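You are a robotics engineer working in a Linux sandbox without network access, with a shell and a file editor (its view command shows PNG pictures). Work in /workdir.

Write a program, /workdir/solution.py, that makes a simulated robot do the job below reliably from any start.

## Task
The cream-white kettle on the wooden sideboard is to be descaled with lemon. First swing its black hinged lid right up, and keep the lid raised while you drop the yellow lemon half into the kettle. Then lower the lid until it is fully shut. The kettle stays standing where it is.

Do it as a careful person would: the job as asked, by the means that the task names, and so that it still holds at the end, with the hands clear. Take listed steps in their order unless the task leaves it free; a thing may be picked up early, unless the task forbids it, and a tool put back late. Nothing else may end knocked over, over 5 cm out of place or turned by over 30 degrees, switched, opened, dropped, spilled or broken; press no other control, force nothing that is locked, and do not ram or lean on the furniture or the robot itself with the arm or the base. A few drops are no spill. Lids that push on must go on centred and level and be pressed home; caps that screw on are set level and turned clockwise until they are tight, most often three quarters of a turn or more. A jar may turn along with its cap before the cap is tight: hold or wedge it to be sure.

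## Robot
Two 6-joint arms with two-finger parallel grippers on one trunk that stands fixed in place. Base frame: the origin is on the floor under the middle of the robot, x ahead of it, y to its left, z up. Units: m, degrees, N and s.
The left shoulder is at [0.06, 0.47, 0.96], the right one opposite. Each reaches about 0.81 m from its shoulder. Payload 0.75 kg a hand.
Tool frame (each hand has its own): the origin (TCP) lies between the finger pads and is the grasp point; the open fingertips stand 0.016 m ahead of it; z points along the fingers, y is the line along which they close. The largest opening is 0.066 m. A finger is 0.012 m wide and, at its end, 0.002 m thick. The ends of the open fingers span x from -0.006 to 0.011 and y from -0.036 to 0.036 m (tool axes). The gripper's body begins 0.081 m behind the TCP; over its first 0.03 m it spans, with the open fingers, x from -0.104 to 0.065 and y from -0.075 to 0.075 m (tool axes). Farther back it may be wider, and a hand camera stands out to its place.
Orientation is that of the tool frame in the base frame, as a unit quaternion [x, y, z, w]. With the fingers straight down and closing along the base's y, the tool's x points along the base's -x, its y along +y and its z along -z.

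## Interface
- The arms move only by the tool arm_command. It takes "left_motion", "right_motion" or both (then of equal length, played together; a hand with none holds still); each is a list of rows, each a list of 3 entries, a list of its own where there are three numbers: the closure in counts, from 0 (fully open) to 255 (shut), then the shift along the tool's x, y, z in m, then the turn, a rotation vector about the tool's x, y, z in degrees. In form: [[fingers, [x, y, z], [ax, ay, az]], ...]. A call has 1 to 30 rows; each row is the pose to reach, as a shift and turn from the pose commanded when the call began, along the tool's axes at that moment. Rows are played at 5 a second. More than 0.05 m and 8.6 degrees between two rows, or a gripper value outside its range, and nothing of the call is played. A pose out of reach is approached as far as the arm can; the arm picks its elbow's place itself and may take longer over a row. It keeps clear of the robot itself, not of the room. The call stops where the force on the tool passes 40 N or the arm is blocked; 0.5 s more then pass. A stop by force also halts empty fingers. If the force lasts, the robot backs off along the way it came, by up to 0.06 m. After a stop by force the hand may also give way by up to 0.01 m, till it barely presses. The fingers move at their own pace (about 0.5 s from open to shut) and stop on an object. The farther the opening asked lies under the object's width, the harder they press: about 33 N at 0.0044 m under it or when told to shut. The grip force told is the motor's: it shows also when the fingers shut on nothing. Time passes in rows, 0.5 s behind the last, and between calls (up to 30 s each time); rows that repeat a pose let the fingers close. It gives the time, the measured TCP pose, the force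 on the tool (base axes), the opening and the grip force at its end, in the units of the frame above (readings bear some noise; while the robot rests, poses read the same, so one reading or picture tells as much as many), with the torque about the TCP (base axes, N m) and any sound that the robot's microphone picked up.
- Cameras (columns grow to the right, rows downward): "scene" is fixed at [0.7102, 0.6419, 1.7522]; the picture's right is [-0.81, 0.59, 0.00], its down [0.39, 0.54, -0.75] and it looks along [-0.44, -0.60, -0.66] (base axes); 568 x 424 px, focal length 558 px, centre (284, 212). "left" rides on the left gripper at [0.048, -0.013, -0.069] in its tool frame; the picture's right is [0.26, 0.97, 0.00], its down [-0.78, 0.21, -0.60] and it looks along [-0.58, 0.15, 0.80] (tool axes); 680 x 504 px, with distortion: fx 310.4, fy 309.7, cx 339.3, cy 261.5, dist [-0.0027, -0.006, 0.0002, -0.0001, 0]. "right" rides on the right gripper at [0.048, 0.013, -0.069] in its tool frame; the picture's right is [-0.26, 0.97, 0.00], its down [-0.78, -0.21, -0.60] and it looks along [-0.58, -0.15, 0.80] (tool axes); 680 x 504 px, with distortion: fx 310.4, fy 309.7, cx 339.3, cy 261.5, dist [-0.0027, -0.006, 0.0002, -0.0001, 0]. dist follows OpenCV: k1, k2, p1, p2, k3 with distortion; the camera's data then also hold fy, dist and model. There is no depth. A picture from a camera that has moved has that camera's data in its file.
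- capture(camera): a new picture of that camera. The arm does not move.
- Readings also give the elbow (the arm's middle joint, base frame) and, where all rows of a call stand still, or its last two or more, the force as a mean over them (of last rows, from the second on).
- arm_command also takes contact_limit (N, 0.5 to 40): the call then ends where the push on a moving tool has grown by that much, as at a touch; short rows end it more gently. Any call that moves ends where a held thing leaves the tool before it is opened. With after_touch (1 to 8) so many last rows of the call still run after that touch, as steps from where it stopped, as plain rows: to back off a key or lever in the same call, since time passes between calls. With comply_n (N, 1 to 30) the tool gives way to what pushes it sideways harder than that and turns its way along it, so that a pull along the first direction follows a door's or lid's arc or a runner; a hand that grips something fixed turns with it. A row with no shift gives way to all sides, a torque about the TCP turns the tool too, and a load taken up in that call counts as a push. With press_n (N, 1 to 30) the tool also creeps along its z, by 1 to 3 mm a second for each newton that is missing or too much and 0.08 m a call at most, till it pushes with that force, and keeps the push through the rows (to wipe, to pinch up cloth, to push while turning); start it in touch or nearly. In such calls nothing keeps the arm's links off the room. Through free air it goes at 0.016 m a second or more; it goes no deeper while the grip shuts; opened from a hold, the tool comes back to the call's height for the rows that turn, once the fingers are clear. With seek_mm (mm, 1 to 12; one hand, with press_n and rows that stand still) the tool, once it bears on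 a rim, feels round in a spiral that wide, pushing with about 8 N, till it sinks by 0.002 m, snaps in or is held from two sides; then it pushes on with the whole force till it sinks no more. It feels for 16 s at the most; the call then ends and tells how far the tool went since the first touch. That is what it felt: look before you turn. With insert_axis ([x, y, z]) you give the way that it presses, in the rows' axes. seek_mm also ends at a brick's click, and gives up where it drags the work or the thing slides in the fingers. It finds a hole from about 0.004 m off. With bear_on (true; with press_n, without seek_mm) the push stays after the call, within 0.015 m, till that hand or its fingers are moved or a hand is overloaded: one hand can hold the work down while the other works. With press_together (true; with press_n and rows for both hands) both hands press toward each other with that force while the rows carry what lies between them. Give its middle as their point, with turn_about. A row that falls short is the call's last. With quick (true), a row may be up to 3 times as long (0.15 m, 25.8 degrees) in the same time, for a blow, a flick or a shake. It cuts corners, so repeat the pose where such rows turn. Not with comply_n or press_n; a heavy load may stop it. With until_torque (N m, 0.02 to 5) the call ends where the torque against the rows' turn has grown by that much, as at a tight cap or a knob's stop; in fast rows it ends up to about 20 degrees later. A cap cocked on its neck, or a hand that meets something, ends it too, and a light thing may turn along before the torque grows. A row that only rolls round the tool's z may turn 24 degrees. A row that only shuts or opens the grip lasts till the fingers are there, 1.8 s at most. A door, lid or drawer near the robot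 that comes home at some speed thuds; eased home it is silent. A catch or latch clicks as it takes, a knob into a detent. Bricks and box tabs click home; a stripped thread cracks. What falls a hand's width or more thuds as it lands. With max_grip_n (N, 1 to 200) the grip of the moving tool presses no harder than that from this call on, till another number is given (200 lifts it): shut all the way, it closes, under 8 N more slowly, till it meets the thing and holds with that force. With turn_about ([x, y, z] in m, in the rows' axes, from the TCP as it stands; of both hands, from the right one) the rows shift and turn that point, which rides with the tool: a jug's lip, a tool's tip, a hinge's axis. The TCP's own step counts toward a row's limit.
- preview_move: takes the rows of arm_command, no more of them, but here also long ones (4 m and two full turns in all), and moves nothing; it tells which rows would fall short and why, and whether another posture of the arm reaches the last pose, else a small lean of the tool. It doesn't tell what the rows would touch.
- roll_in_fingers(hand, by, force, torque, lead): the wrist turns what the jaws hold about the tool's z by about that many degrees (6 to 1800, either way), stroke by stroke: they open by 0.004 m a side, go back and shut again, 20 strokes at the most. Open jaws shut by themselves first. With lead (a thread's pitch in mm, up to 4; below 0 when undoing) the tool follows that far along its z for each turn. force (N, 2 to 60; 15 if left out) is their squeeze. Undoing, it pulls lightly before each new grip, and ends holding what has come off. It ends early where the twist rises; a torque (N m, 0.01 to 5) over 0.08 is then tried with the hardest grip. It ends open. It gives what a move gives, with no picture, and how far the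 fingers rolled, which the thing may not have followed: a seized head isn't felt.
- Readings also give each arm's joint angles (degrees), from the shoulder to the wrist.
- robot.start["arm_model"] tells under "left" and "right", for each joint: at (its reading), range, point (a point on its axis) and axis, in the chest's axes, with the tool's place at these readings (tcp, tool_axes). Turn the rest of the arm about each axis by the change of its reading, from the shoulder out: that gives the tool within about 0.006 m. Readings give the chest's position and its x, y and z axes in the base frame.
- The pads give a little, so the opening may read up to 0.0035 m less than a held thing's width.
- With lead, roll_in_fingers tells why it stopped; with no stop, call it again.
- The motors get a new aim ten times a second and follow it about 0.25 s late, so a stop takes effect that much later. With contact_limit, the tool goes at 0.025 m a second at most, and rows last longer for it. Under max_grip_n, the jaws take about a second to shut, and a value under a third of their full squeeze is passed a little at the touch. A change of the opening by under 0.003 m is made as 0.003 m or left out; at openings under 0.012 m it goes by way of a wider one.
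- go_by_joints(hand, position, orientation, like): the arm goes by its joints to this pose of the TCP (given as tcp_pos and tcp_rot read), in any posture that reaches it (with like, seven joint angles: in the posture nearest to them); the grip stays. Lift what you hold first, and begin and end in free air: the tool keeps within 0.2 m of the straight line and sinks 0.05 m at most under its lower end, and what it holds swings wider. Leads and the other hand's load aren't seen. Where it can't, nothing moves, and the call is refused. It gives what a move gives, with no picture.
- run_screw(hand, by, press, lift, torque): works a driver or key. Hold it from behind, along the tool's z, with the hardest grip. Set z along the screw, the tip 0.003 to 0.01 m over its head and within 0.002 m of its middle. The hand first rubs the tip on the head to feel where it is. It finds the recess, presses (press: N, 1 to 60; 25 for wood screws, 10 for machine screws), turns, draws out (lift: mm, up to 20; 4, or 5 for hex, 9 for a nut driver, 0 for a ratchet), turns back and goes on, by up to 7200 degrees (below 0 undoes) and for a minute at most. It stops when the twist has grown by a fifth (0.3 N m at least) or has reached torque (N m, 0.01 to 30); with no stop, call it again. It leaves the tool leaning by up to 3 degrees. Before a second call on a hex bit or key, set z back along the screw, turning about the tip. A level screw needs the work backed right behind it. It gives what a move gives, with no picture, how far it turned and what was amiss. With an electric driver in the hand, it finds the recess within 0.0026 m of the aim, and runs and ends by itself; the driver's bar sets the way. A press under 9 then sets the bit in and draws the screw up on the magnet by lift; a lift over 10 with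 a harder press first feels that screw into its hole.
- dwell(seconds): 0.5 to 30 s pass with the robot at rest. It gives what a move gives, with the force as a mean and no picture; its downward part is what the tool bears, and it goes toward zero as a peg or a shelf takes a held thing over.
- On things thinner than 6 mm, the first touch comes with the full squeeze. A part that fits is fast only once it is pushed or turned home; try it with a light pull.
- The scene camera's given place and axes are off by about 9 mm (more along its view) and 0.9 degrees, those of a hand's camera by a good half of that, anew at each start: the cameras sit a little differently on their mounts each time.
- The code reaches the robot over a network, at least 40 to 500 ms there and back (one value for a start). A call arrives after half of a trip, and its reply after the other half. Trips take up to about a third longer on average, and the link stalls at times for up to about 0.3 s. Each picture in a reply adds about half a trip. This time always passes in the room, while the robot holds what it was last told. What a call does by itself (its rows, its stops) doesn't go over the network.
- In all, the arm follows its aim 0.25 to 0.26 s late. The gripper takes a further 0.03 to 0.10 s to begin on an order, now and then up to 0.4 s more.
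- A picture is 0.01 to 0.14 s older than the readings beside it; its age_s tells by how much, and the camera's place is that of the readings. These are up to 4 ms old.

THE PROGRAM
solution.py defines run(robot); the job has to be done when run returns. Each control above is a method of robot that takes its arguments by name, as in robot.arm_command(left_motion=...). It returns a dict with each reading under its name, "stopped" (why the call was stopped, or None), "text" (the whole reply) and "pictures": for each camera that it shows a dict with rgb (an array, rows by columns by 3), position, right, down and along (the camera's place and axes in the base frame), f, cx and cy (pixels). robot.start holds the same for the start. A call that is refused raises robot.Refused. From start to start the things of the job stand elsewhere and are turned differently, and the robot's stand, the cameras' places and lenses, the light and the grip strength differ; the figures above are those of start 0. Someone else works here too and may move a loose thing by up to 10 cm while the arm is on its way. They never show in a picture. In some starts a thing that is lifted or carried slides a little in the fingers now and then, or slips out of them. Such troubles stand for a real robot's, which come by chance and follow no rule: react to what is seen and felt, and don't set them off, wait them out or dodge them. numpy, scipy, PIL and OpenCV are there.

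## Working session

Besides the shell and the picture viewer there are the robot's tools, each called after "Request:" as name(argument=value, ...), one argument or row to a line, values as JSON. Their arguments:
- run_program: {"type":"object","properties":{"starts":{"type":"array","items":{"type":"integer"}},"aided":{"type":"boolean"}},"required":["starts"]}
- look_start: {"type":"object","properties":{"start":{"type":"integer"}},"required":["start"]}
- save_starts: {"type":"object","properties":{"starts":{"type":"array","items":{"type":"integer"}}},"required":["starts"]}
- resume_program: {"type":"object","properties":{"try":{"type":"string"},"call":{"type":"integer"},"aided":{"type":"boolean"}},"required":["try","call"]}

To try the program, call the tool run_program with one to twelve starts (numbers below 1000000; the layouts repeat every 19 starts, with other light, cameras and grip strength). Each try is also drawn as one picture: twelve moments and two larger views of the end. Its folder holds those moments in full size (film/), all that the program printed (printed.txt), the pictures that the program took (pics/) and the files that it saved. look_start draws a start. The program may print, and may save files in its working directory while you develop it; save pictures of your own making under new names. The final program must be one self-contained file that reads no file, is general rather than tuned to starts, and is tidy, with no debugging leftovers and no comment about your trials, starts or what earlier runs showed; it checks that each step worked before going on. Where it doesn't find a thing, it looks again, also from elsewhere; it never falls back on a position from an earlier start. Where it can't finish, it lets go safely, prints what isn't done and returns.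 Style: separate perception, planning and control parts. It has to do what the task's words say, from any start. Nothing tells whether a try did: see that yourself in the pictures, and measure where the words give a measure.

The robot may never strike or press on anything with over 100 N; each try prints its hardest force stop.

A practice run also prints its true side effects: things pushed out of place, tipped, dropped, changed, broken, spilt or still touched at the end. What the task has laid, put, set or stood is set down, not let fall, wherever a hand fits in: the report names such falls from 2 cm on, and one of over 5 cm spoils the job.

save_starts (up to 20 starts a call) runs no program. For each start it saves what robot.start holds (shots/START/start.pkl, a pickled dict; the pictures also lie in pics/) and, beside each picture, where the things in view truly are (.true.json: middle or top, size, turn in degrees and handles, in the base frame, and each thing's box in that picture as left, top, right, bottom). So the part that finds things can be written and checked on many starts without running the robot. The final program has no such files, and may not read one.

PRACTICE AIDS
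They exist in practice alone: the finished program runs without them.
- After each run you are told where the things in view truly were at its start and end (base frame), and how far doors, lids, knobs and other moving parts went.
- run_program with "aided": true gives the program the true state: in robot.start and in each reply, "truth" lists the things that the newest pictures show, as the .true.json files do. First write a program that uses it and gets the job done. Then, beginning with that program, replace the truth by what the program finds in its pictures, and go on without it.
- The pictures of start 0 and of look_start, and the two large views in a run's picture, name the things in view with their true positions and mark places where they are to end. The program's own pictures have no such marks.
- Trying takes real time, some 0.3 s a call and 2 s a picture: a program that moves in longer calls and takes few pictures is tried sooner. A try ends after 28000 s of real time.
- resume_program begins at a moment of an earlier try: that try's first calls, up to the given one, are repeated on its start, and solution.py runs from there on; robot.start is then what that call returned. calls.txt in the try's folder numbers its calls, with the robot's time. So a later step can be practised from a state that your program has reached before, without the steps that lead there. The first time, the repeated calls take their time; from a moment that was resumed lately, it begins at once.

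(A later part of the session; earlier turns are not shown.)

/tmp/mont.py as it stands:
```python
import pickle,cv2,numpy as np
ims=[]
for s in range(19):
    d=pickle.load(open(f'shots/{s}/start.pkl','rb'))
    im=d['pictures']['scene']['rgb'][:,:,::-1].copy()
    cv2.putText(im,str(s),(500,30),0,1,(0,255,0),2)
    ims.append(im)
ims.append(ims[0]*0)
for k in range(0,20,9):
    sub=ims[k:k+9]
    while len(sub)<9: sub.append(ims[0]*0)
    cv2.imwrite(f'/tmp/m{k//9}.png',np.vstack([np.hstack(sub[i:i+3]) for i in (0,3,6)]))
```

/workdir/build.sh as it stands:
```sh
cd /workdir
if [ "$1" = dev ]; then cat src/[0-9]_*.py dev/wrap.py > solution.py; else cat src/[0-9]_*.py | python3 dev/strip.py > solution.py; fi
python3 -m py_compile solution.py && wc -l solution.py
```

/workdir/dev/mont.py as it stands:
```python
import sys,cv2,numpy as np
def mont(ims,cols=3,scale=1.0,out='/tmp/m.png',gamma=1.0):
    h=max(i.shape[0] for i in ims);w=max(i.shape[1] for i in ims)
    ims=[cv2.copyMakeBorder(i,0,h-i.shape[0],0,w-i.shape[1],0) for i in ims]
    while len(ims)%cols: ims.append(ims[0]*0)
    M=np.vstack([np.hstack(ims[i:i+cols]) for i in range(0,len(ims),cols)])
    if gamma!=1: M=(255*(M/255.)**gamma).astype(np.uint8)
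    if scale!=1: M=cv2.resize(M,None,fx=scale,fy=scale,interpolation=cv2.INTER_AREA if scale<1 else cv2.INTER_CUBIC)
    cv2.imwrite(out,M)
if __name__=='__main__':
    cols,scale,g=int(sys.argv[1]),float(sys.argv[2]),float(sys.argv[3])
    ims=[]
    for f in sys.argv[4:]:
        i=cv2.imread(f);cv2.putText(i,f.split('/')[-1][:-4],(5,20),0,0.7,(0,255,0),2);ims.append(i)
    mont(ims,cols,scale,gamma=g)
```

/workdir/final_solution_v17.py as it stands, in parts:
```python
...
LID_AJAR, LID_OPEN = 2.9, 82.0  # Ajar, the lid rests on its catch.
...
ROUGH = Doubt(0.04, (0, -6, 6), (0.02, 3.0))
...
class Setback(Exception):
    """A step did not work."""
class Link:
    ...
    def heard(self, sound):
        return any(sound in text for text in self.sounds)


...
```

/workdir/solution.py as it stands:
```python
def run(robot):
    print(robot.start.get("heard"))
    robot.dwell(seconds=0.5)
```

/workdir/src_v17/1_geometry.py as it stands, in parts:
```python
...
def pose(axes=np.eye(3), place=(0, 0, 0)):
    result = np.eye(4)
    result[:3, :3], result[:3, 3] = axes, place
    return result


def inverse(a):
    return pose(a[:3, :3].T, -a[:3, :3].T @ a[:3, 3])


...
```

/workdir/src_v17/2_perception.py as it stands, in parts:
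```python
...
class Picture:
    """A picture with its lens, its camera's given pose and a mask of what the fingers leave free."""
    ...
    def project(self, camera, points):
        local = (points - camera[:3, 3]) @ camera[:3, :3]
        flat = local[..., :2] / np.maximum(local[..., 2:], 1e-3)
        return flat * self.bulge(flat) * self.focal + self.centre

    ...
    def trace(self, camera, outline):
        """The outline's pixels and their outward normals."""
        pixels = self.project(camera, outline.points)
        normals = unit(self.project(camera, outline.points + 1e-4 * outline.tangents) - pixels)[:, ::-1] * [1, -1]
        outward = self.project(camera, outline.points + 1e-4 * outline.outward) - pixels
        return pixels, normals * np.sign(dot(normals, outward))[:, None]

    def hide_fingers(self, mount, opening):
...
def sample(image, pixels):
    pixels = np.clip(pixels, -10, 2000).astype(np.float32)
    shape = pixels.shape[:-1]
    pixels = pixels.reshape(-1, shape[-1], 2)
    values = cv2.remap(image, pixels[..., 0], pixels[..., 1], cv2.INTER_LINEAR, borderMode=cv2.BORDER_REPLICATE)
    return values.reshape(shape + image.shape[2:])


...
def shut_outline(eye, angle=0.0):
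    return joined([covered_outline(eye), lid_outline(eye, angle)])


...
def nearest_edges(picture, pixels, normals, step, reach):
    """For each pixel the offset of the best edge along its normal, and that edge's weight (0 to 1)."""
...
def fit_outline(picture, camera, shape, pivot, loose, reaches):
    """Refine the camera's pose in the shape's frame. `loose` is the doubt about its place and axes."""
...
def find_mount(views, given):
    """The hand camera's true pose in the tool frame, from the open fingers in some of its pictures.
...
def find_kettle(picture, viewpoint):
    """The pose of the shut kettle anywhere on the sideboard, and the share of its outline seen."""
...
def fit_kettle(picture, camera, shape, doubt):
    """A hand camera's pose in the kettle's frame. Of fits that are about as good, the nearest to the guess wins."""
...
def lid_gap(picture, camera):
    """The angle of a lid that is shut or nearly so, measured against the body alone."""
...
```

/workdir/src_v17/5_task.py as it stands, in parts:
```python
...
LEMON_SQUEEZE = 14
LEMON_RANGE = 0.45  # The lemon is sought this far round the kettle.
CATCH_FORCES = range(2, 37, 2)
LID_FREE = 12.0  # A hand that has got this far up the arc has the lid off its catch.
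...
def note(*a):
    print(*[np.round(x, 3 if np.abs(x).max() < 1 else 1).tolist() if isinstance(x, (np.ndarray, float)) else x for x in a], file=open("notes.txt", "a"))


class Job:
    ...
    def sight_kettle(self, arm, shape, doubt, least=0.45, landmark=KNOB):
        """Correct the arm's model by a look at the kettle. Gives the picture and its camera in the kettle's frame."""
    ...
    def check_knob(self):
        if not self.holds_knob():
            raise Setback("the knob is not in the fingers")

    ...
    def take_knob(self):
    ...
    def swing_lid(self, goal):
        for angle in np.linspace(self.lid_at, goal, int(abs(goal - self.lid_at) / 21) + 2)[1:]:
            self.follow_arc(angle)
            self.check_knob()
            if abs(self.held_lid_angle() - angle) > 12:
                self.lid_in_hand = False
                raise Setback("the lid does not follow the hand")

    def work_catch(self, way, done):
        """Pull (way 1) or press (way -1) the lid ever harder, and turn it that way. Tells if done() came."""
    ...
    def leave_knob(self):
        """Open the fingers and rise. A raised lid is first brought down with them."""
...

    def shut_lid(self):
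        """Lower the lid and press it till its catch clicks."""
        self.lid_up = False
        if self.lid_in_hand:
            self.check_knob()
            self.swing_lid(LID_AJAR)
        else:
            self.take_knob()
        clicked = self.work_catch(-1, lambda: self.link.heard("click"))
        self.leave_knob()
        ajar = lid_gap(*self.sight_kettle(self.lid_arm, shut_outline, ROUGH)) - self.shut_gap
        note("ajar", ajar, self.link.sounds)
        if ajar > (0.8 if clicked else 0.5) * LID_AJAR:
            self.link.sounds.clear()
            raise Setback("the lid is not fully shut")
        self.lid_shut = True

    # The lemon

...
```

Request:
resume_program(
  try="runs/039_start1019",
  call=117,
  aided=true,
)

```text
start 1019: the program ran to its end; ended at 210 s after 1 calls; force stops 0; side effects: none; picture: runs/040_start1019/film.png
truly, at the start (base frame, m): kettle lid middle [0.377, 0.085, 1.099], turned to -0.0 degrees (shut 0.0, open 82.0); lemon half middle [0.342, 0.318, 0.915], turned 163.0 degrees; kettle middle [0.374, 0.057, 0.998], turned -96.0 degrees; tea cup middle [0.328, 0.45, 0.944], turned 5.0 degrees; tea cup middle [0.328, 0.57, 0.944], turned 0.0 degrees; capsule knob middle [0.51, -0.41, 1.02], turned to -0.0 degrees (shut 0.0, open 360.0); tea cup middle [0.438, 0.5, 0.944], turned 0.0 degrees; toy capsule middle [0.562, -0.464, 1.182], turned 2.0 degrees; beer ticket key middle [0.436, -0.705, 1.17], slid to -0.0 (shut 0.0, open 0.004); toy capsule middle [0.563, -0.401, 1.182], turned -1.0 degrees; edamame ticket key middle [0.436, -0.705, 1.27], slid to -0.0 (shut 0.0, open 0.004); toy capsule middle [0.562, -0.34, 1.182], turned 0.0 degrees; toy capsule middle [0.621, -0.463,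 1.182], turned 3.0 degrees; toy capsule middle [0.562, -0.277, 1.182], turned 7.0 degrees; toy capsule middle [0.62, -0.4, 1.182], turned -3.0 degrees; teapot lid middle [0.548, 0.296, 1.029], turned -90.0 degrees
truly, at the end (base frame, m): kettle lid middle [0.378, 0.083, 1.099], turned to -0.0 degrees (shut 0.0, open 82.0); lemon half middle [0.4, 0.049, 0.932], turned 157.0 degrees; kettle middle [0.375, 0.055, 0.998], turned -95.0 degrees; kettle switch middle [0.276, 0.039, 0.922], turned to 0.0 degrees (shut 0.0, open 14.0); brass token middle [0.38, -0.13, 0.905], turned -92.0 degrees; brass token middle [0.38, -0.17, 0.905], turned 73.0 degrees; token tray middle [0.38, -0.17, 0.906], turned 0.0 degrees; tea cup middle [0.328, 0.45, 0.944], turned 5.0 degrees; brass token middle [0.38, -0.21, 0.905], turned -160.0 degrees; kettle base middle [0.568, 0.048, 0.911], turned -90.0 degrees; toy capsule middle [0.562, -0.277, 1.182], turned 7.0 degrees; teapot lid middle [0.548, 0.296, 1.029], turned -90.0 degrees; toy capsule middle [0.622, -0.276, 1.182], turned -1.0 degrees; teapot middle [0.548, 0.3, 0.959], turned -90.0 degrees
truly, parts that move: kettle lid turns from 0 (shut) to 82 (open) degrees: -0 at the start, -0 to 81.9 on the way, -0 at the end; capsule knob turns from 0 (shut) to 360 (open) degrees: -0 at the start, -0 to -0 on the way, -0 at the end; beer ticket key slides from 0 (shut) to 4 (open) mm: -0 at the start, -0 to -0 on the way, -0 at the end; edamame ticket key slides from 0 (shut) to 4 (open) mm: -0 at the start, -0 to -0 on the way, -0 at the end; kettle switch turns from 0 (shut) to 14 (open) degrees: -0 at the start, -0 to -0 on the way, 0 at the end; guest stick drawer slides from 0 (shut) to 320 (open) mm: 0 at the start, 0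 to 0 on the way, 0 at the end; candle drawer slides from 0 (shut) to 320 (open) mm: 0 at the start, 0 to 0 on the way, 0 at the end
None
```

View /tmp/m.png

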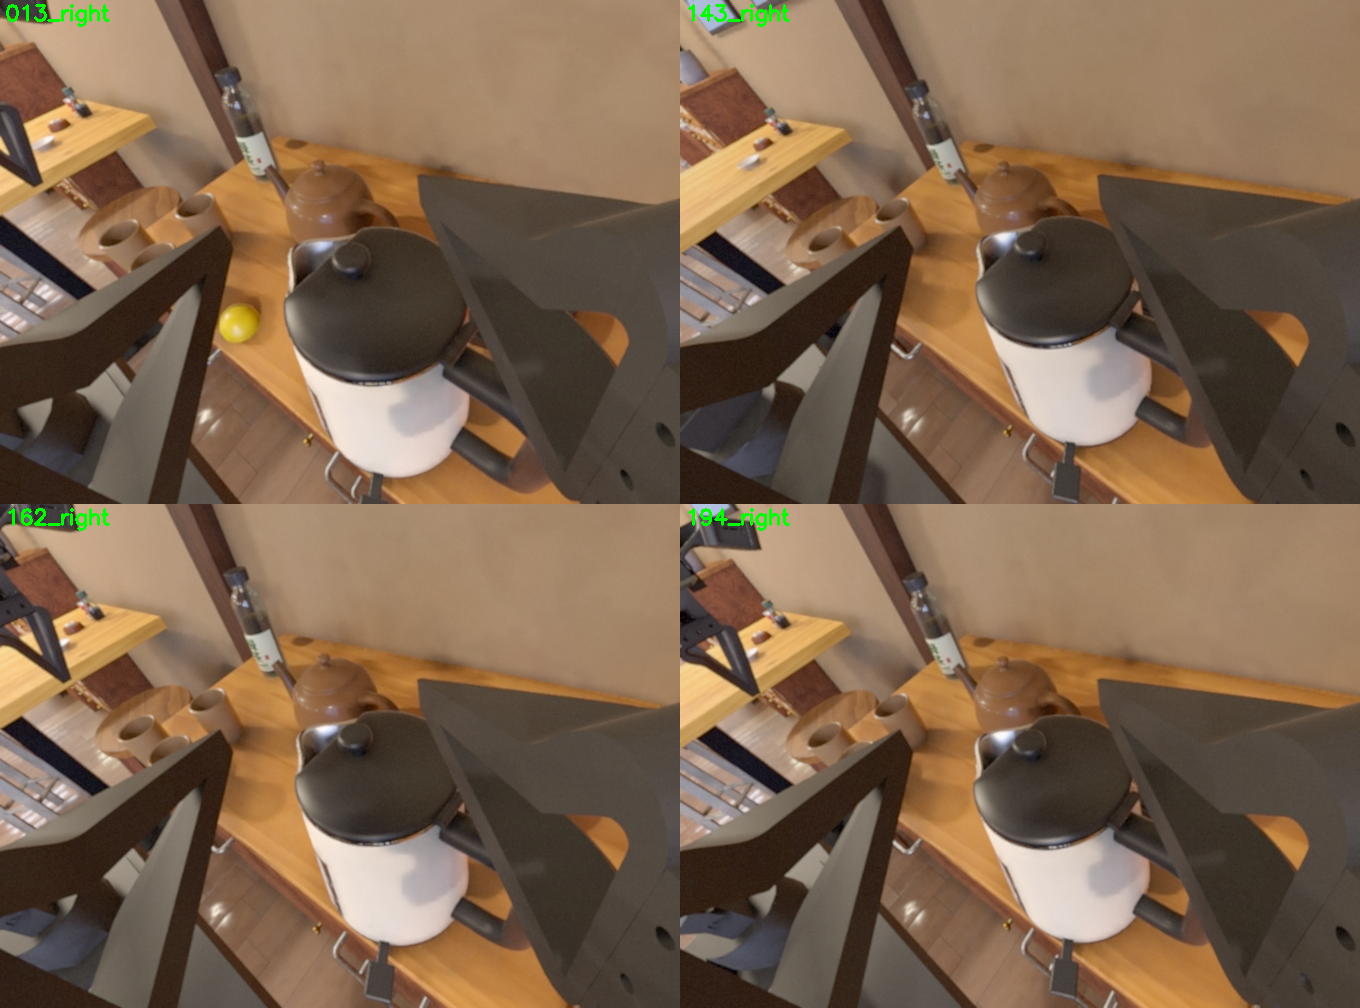

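```bash
cd /workdir && cp final_solution_v17.py solution.py && cat runs/039_start1019/pics/143_right.json; echo; cat dev/load.py; grep -h "^ajar" runs/0[23]*/notes.txt | awk '{print $2}' | sort -n | uniq -c | tr '\n' ';'; ls -d runs/*/ | wc -l; ls runs/*/log.pkl | wc -l
```

```text
{"position": [0.2629, -0.0132, 1.2739], "right": [0.6077, -0.7371, -0.2954], "down": [-0.6941, -0.3121, -0.6487], "along": [0.3859, 0.5993, -0.7013], "f": 310.4, "cx": 339.3, "cy": 261.5, "fy": 309.7, "dist": [-0.0027, -0.006, 0.0002, -0.0001, 0], "model": "radial", "age_s": 0.024}
import glob,pickle,json,time,sys
sys.path.insert(0,'/workdir/dev')
exec(''.join(open(f).read() for f in sorted(glob.glob('/workdir/src/[0-9]_*.py'))))
from mont import mont
np.set_printoptions(precision=3,suppress=True,linewidth=200)
def start(s): return pickle.load(open(f'/workdir/shots/{s}/start.pkl','rb'))
def truth(s):
    t=json.load(open(f'/workdir/shots/{s}/pics/000_scene.true.json'))['things']
    l=[x for x in t if x['name']=='kettle lid'][0];ax=unit(np.array(l['axis']));Rk=np.array([np.cross(ax,Z),ax,Z]).T
    m=[x for x in t if x['name']=='lemon half']
    return pose(Rk,np.array(l['pivot'])-Rk@HINGE),(np.array(m[0]['centre'])-0.015*Z if m else None),t
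def read_pose(d,h): return pose(Rotation.from_quat(d[h+'_tcp_rot']).as_matrix(),d[h+'_tcp_pos'])
def overlay(pic,cam,outline,g=0.6):
    im=(255*pic.rgb[:,:,::-1]**g).astype(np.uint8).copy()
    for u in pic.project(cam,outline.points): cv2.circle(im,tuple((np.clip(u,-99,2000)*8).astype(int)),9,(0,255,0),-1,cv2.LINE_AA,3)
    return im
      1 -2.5;      7 -1.0;      2 -0.75;      5 -0.5;      8 -0.25;      9 0.0;     13 0.25;      8 0.5;      4 0.75;      7 1.0;      1 1.2;126
97
```

```bash
cd /workdir && cat > dev/gaps.py <<'EOF'
from load import *
import os, re
def load(p):
    d=json.load(open(p[:-4]+'.json')); d['rgb']=cv2.imread(p)[:,:,::-1]; return d
out={}
for run in sorted(glob.glob('/workdir/runs/03[59]_start*')):
    rights=sorted(glob.glob(run+'/pics/*_right.png'))
    sc=Picture(load(run+'/pics/001_scene.png')); K,sup=find_kettle(sc,sc.pose)
    views=[load(p) for p in rights[:5]]
    given=pose(np.array([[0.26*-1,0.97,0],[-0.78,-0.21,-0.6],[-0.58,-0.15,0.8]]).T,[0.048,0.013,-0.069])
    u,_,vt=np.linalg.svd(given[:3,:3]); given[:3,:3]=u@vt
    mount=find_mount(views,given)
    res=[]
    for p in rights[1:]:
        pic=Picture(load(p)); pic.hide_fingers(mount,OPENING)
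        cam=inverse(K)@pic.pose@inverse(given)@mount
        f=fit_kettle(pic,cam,shut_outline,ROUGH)
        res.append((os.path.basename(p)[:3],f.camera,f.support,lid_gap(pic,f.camera)))
    out[run]=(mount,res)
    print(run[-4:],' '.join('%s:%.2f(%.2f)'%(n,g,s) for n,c,s,g in res),flush=True)
pickle.dump(out,open('/tmp/gaps.pkl','wb'))
EOF
cd dev && timeout 570 python3 gaps.py
```

```text
1000 008:5.25(0.64) 014:1.75(0.65) 017:0.50(0.75) 019:2.00(0.78) 058:8.75(0.29) 062:2.25(0.61) 065:0.00(0.43) 070:4.25(0.76) 124:1.75(0.69)
1001 006:1.25(0.80) 012:1.25(0.80) 015:1.50(0.66) 017:-3.00(0.29) 058:-0.25(0.25) 062:0.00(0.54) 065:8.25(0.47) 070:0.00(0.76) 122:0.75(0.75)
1002 007:-0.25(0.94) 014:-0.25(0.95) 016:1.25(0.32) 019:1.00(0.26) 056:-2.75(0.18) 060:-3.00(0.29) 062:0.25(0.39) 067:2.50(0.20) 124:-0.75(0.90)
1003 007:-0.50(0.87) 013:-1.00(0.85) 016:0.25(0.32) 018:0.00(0.33) 061:0.00(0.17) 065:9.25(0.23) 067:5.75(0.38) 072:0.25(0.32) 135:-0.75(0.91)
1004 007:-1.00(0.84) 013:-1.00(0.86) 016:0.75(0.87) 018:-0.25(0.83) 061:2.00(0.70) 065:8.25(0.30) 068:-2.25(0.37) 073:5.75(0.75) 151:-1.00(0.91)
1005 006:1.25(0.68) 012:2.00(0.68) 015:1.50(0.77) 017:1.00(0.69) 057:6.00(0.65) 061:-2.50(0.61) 063:3.25(0.42) 068:5.00(0.68) 120:2.25(0.74)
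1006 006:0.00(0.77) 012:-0.25(0.78) 015:1.50(0.73) 017:5.50(0.30) 059:6.00(0.81) 063:9.75(0.23) 066:9.50(0.38) 071:7.00(0.39) 130:0.25(0.82)
1007 006:-1.00(0.88) 012:-1.00(0.87) 015:0.25(0.89) 017:-1.25(0.46) 055:0.00(0.44) 059:9.50(0.37) 062:8.50(0.43) 067:-0.25(0.44) 140:-0.50(0.85)
1008 007:2.00(0.86) 013:0.00(0.84) 016:-3.00(0.89) 018:-0.50(0.90) 055:1.25(0.42) 059:1.50(0.46) 062:1.00(0.47) 067:3.25(0.71) 149:0.25(0.85)
1009 006:2.00(0.76) 012:2.25(0.82) 015:1.50(0.70) 017:0.00(0.76) 068:0.25(0.28) 072:3.25(0.63) 074:0.50(0.53) 079:0.50(0.32) 132:1.50(0.82)
1010 006:4.00(0.59) 012:4.50(0.59) 015:1.50(0.82) 017:-2.75(0.37) 059:0.00(0.57) 063:-0.25(0.68) 065:3.75(0.38) 070:-1.25(0.31) 131:1.25(0.67)
1011 007:-1.75(0.83) 013:-1.00(0.83) 016:-1.50(0.83) 018:0.75(0.45) 060:1.75(0.29) 064:6.25(0.44) 066:9.25(0.32) 071:2.25(0.78) 141:-1.00(0.90)
1012 006:1.75(0.79) 012:1.75(0.82) 015:1.00(0.69) 017:5.50(0.68) 058:0.00(0.72) 062:1.50(0.62) 064:0.00(0.32) 069:0.00(0.72) 125:1.25(0.75)
1013 006:2.00(0.78) 012:2.00(0.79) 015:1.25(0.68) 017:-0.50(0.28) 063:1.00(0.46) 067:-1.25(0.50) 070:7.25(0.28) 075:-2.25(0.48) 123:1.50(0.79)
1014 007:-1.00(0.78) 013:-1.00(0.76) 016:0.50(0.84) 018:-1.75(0.90) 056:0.00(0.76) 060:0.25(0.30) 063:8.50(0.27) 068:4.25(0.53) 143:-0.75(0.81)
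1015 007:-0.75(0.86) 013:-0.75(0.84) 016:-2.50(0.71) 018:4.75(0.48) 057:0.25(0.28) 061:0.00(0.19) 063:2.25(0.42) 068:0.75(0.16) 149:-0.50(0.91)
1016 007:0.75(0.80) 013:0.25(0.80) 016:0.00(0.87) 018:-2.50(0.57) 061:-0.25(0.10) 065:5.50(0.10) 067:9.25(0.00) 072:0.00(0.36) 131:-1.00(0.86)
1017 007:0.75(0.72) 013:0.50(0.71) 016:-2.75(0.83) 018:0.25(0.36) 054:-1.00(0.45) 058:1.00(0.38) 060:8.25(0.00) 065:4.50(0.17) 117:-0.75(0.84)
1018 006:1.00(0.84) 012:1.00(0.81) 015:-0.50(0.70) 017:0.00(0.80) 083:3.75(0.74) 089:3.75(0.73) 091:2.00(0.64) 094:0.00(0.72) 128:0.00(0.77) 131:-1.00(0.64) 133:-0.25(0.53) 138:0.00(0.76) 187:1.00(0.83)
1019 007:5.00(0.67) 013:2.25(0.60) 016:1.75(0.71) 018:1.50(0.73) 066:8.25(0.32) 070:-0.25(0.63) 072:8.00(0.53) 077:0.25(0.79) 143:7.00(0.63) 157:4.50(0.73) 162:7.00(0.72) 165:2.50(0.70) 167:1.75(0.77) 194:1.50(0.66)
```

```bash
cd /workdir/dev && cat > gapview.py <<'EOF'
from load import *
def load(p):
    d=json.load(open(p[:-4]+'.json')); d['rgb']=cv2.imread(p)[:,:,::-1]; return d
out=pickle.load(open('/tmp/gaps.pkl','rb'))
ims=[]
for run,n in (('039_start1019','143'),('039_start1010','012'),('039_start1018','089'),('039_start1018','187')):
    mount,res=out['/workdir/runs/'+run]
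    cam=[c for m,c,s,g in res if m==n][0]
    pic=Picture(load(f'/workdir/runs/{run}/pics/{n}_right.png')); pic.hide_fingers(mount,OPENING)
    c2=fit_outline(pic,cam,covered_outline,0.17*Z,(0.02,3.0),(6,4,3)).camera
    print(run,n,cam[:3,3],c2[:3,3],gap(cam,c2))
    u=pic.project(cam,np.array([0,0,0.14])).astype(int)
    for c in (cam,c2):
        im=(255*pic.rgb[:,:,::-1]**0.6).astype(np.uint8); x0,y0=max(0,u[0]-125),max(0,u[1]-140)
        im=cv2.resize(im[y0:y0+270,x0:x0+250],None,fx=2,fy=2,interpolation=cv2.INTER_CUBIC)
        o=shut_outline(c[:3,3])
        for p in pic.project(c,o.points):
            ok=sample(pic.free,p[None])[0]>0.5
            cv2.circle(im,tuple((((p-[x0,y0])*2+0.5)*8).astype(int)),10,(0,255,0) if ok else (255,0,0),-1,cv2.LINE_AA,3)
        ims.append(im)
mont(ims,4,0.9)
EOF
python3 gapview.py
```

```text
039_start1019 143 [ 0.117 -0.096  0.374] [ 0.113 -0.098  0.376] (np.float64(0.005205437122961282), np.float64(0.7883359026269146))
039_start1010 012 [ 0.137 -0.092  0.361] [ 0.139 -0.093  0.366] (np.float64(0.005511941963925746), np.float64(0.6035223569548316))
039_start1018 089 [ 0.044 -0.135  0.356] [ 0.039 -0.142  0.358] (np.float64(0.008880429339661869), np.float64(2.541994486723822))
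039_start1018 187 [ 0.051 -0.129  0.36 ] [ 0.051 -0.131  0.361] (np.float64(0.001871388938091125), np.float64(0.5692446730608668))
```

View /tmp/m.png

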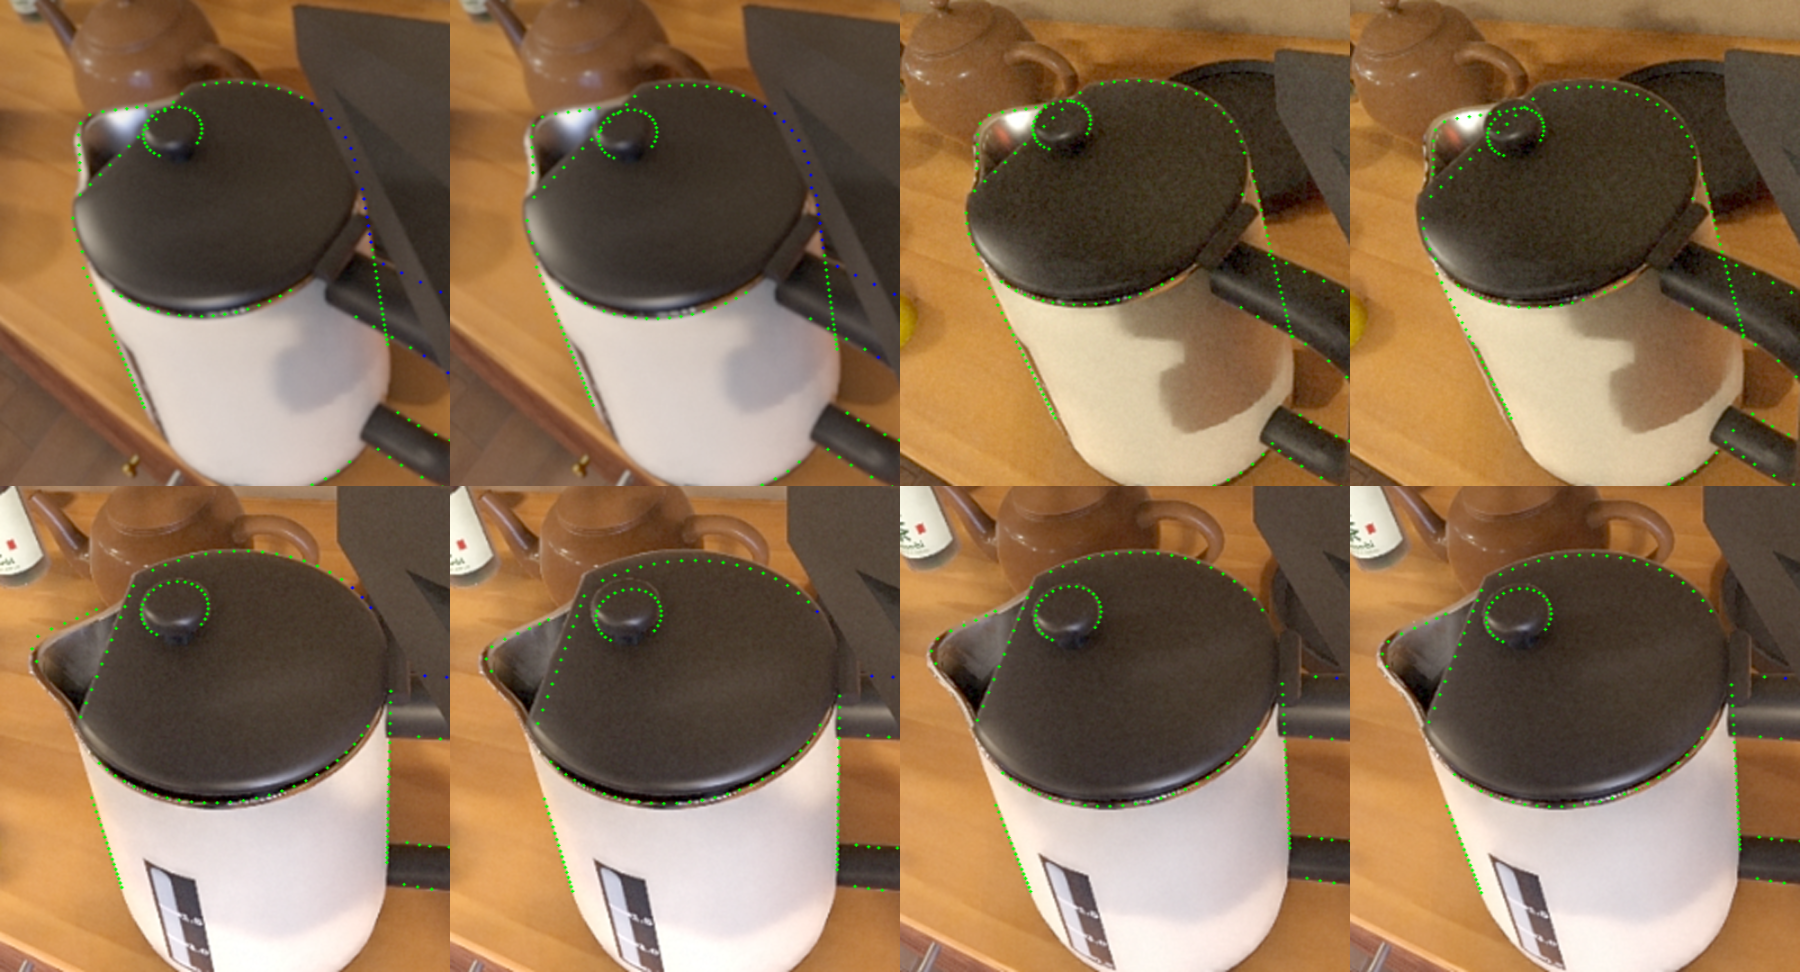

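```bash
cd /workdir/dev && cat > gaps2.py <<'EOF'
from load import *
from functools import partial
def load(p):
    d=json.load(open(p[:-4]+'.json')); d['rgb']=cv2.imread(p)[:,:,::-1]; return d
def lid_gap2(picture, camera):
    def on_edges(angle):
        shape = partial(shut_outline, angle=angle)
        seen = fit_outline(picture, camera, shape, 0.17 * Z, (0.02, 3.0), (6, 4, 3)).camera
        outline = shape(seen[:3, 3])
        pixels, normals = picture.trace(seen, outline)
        offsets, weights = nearest_edges(picture, pixels, normals, outline.step, 3)
        return np.mean(sample(picture.free, pixels) * weights * np.exp(-(offsets / 1.5) ** 2))
    A=np.arange(-2.0, 6.1, 0.5); s=np.array([on_edges(a) for a in A])
    w=np.exp((s-s.max())/0.01)
    return A[s.argmax()], (w*A).sum()/w.sum()
if __name__=='__main__':
  out=pickle.load(open('/tmp/gaps.pkl','rb'))
  for run,(mount,res) in out.items():
    idx=[0,1,len(res)-1]+([4,5] if run.endswith('1018') else [])+([8,9,10] if run.endswith('1019') else [])
    txt=[]
    for i in idx:
        n,cam,s,g=res[i]
        pic=Picture(load(f'{run}/pics/{n}_right.png')); pic.hide_fingers(mount,OPENING)
        t=time.time(); a,b=lid_gap2(pic,cam)
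        txt.append('%s: %.2f>%.1f/%.1f'%(n,g,a,b))
    print(run[-4:],'  '.join(txt),'%.1fs'%(time.time()-t),flush=True)
EOF
timeout 570 python3 gaps2.py
```

```text
1000 008: 5.25>4.0/3.9  014: 1.75>4.5/3.3  124: 1.75>0.5/1.4 0.6s
1001 006: 1.25>1.0/-0.1  012: 1.25>1.0/1.2  122: 0.75>0.5/1.1 0.6s
1002 007: -0.25>-0.5/-0.4  014: -0.25>-0.5/-0.5  124: -0.75>-1.0/-0.9 0.6s
1003 007: -0.50>-0.5/-0.8  013: -1.00>-1.5/-1.2  135: -0.75>-1.0/-0.8 0.6s
1004 007: -1.00>-1.0/-1.1  013: -1.00>-1.0/-1.0  151: -1.00>-1.0/-1.1 0.6s
1005 006: 1.25>1.5/2.1  012: 2.00>2.0/2.0  120: 2.25>1.5/1.8 0.6s
1006 006: 0.00>0.5/0.7  012: -0.25>0.5/0.3  130: 0.25>0.5/0.5 0.5s
1007 006: -1.00>-1.0/-1.1  012: -1.00>-1.0/-1.1  140: -0.50>-1.0/-0.8 0.6s
1008 007: 2.00>1.5/1.1  013: 0.00>0.5/0.9  149: 0.25>1.5/1.1 0.7s
1009 006: 2.00>1.5/1.5  012: 2.25>1.5/1.5  132: 1.50>1.5/1.4 0.6s
1010 006: 4.00>-1.0/-0.5  012: 4.50>-1.0/-0.8  131: 1.25>1.5/1.4 0.6s
1011 007: -1.75>-1.5/-0.9  013: -1.00>-1.5/-0.7  141: -1.00>-1.0/-1.0 0.6s
1012 006: 1.75>1.5/0.5  012: 1.75>0.5/0.6  125: 1.25>1.0/1.0 0.6s
1013 006: 2.00>1.0/1.2  012: 2.00>1.5/1.8  123: 1.50>2.5/2.3 0.6s
1014 007: -1.00>1.0/-0.1  013: -1.00>0.5/-0.1  143: -0.75>-1.0/-0.9 0.6s
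1015 007: -0.75>-1.0/-0.8  013: -0.75>-1.0/-1.1  149: -0.50>-1.0/-0.7 0.6s
1016 007: 0.75>1.0/0.6  013: 0.25>0.0/0.0  131: -1.00>-1.0/-0.8 0.6s
1017 007: 0.75>1.5/1.1  013: 0.50>-1.0/0.4  117: -0.75>-0.5/-0.6 0.6s
1018 006: 1.00>1.0/0.6  012: 1.00>1.0/0.2  187: 1.00>0.0/-0.3  083: 3.75>3.0/3.1  089: 3.75>4.0/3.4 0.6s
1019 007: 5.00>1.0/2.6  013: 2.25>4.0/3.6  194: 1.50>4.5/2.8  143: 7.00>4.5/3.3  157: 4.50>4.5/3.9  162: 7.00>3.5/3.3 0.6s
```

```bash
cd /workdir && python3 - <<'EOF'
p='src/5_task.py'; s=open(p).read()
old=s[s.index('    def shut_lid(self):'):s.index('    # The lemon\n')]
new='''    def shut_lid(self):
        """Lower the lid and press it till its catch clicks. Without a click, a picture has to show it shut."""
        self.lid_up = False
        if self.lid_in_hand:
            self.check_knob()
            self.link.sounds.clear()
            self.swing_lid(LID_AJAR)
        else:
            self.take_knob()
        clicked = self.work_catch(-1, lambda: self.link.heard("click"))
        self.leave_knob()
        view = self.sight_kettle(self.lid_arm, shut_outline, ROUGH)
        note("ajar", lid_gap(*view) - self.shut_gap, self.link.sounds)
        if not clicked and lid_gap(*view) - self.shut_gap > LID_AJAR / 2:
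            raise Setback("the lid is not fully shut")
        self.lid_shut = True

'''
open(p,'w').write(s.replace(old,new))
EOF
grep -h "^ajar" runs/0[23]*/notes.txt | sed 's/^ajar [-0-9.]* //' | sort | uniq -c | sort -rn | cut -c1-140
sh build.sh && diff final_solution_v17.py solution.py; awk 'length > 120' solution.py; cp solution.py final_solution_v18.py; cp -r src src_v18; md5sum solution.py
cd runs; python3 ../dev/mont.py 3 0.8 0.7 039_start1015/pics/{002_scene,096_left,102_scene}.png 039_start1011/pics/002_scene.png $(ls 039_start1011/pics/*_scene.png | sed -n 4p) 035_start1008/pics/096_scene.png
```

```text
     57 ['thud', 'click']
      6 ['thud', 'thud', 'click']
      1 ['thud, thud', 'click']
      1 ['click']
1571 solution.py
1363c1363
<         """Lower the lid and press it till its catch clicks."""
---
>         """Lower the lid and press it till its catch clicks. Without a click, a picture has to show it shut."""
1366a1367
>             self.link.sounds.clear()
1372,1374c1373,1374
<         ajar = lid_gap(*self.sight_kettle(self.lid_arm, shut_outline, ROUGH)) - self.shut_gap
<         if ajar > (0.8 if clicked else 0.5) * LID_AJAR:
<             self.link.sounds.clear()
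---
>         view = self.sight_kettle(self.lid_arm, shut_outline, ROUGH)
>         if not clicked and lid_gap(*view) - self.shut_gap > LID_AJAR / 2:
bb8353c93f600d786bae08bbf2f60f7e  solution.py
```

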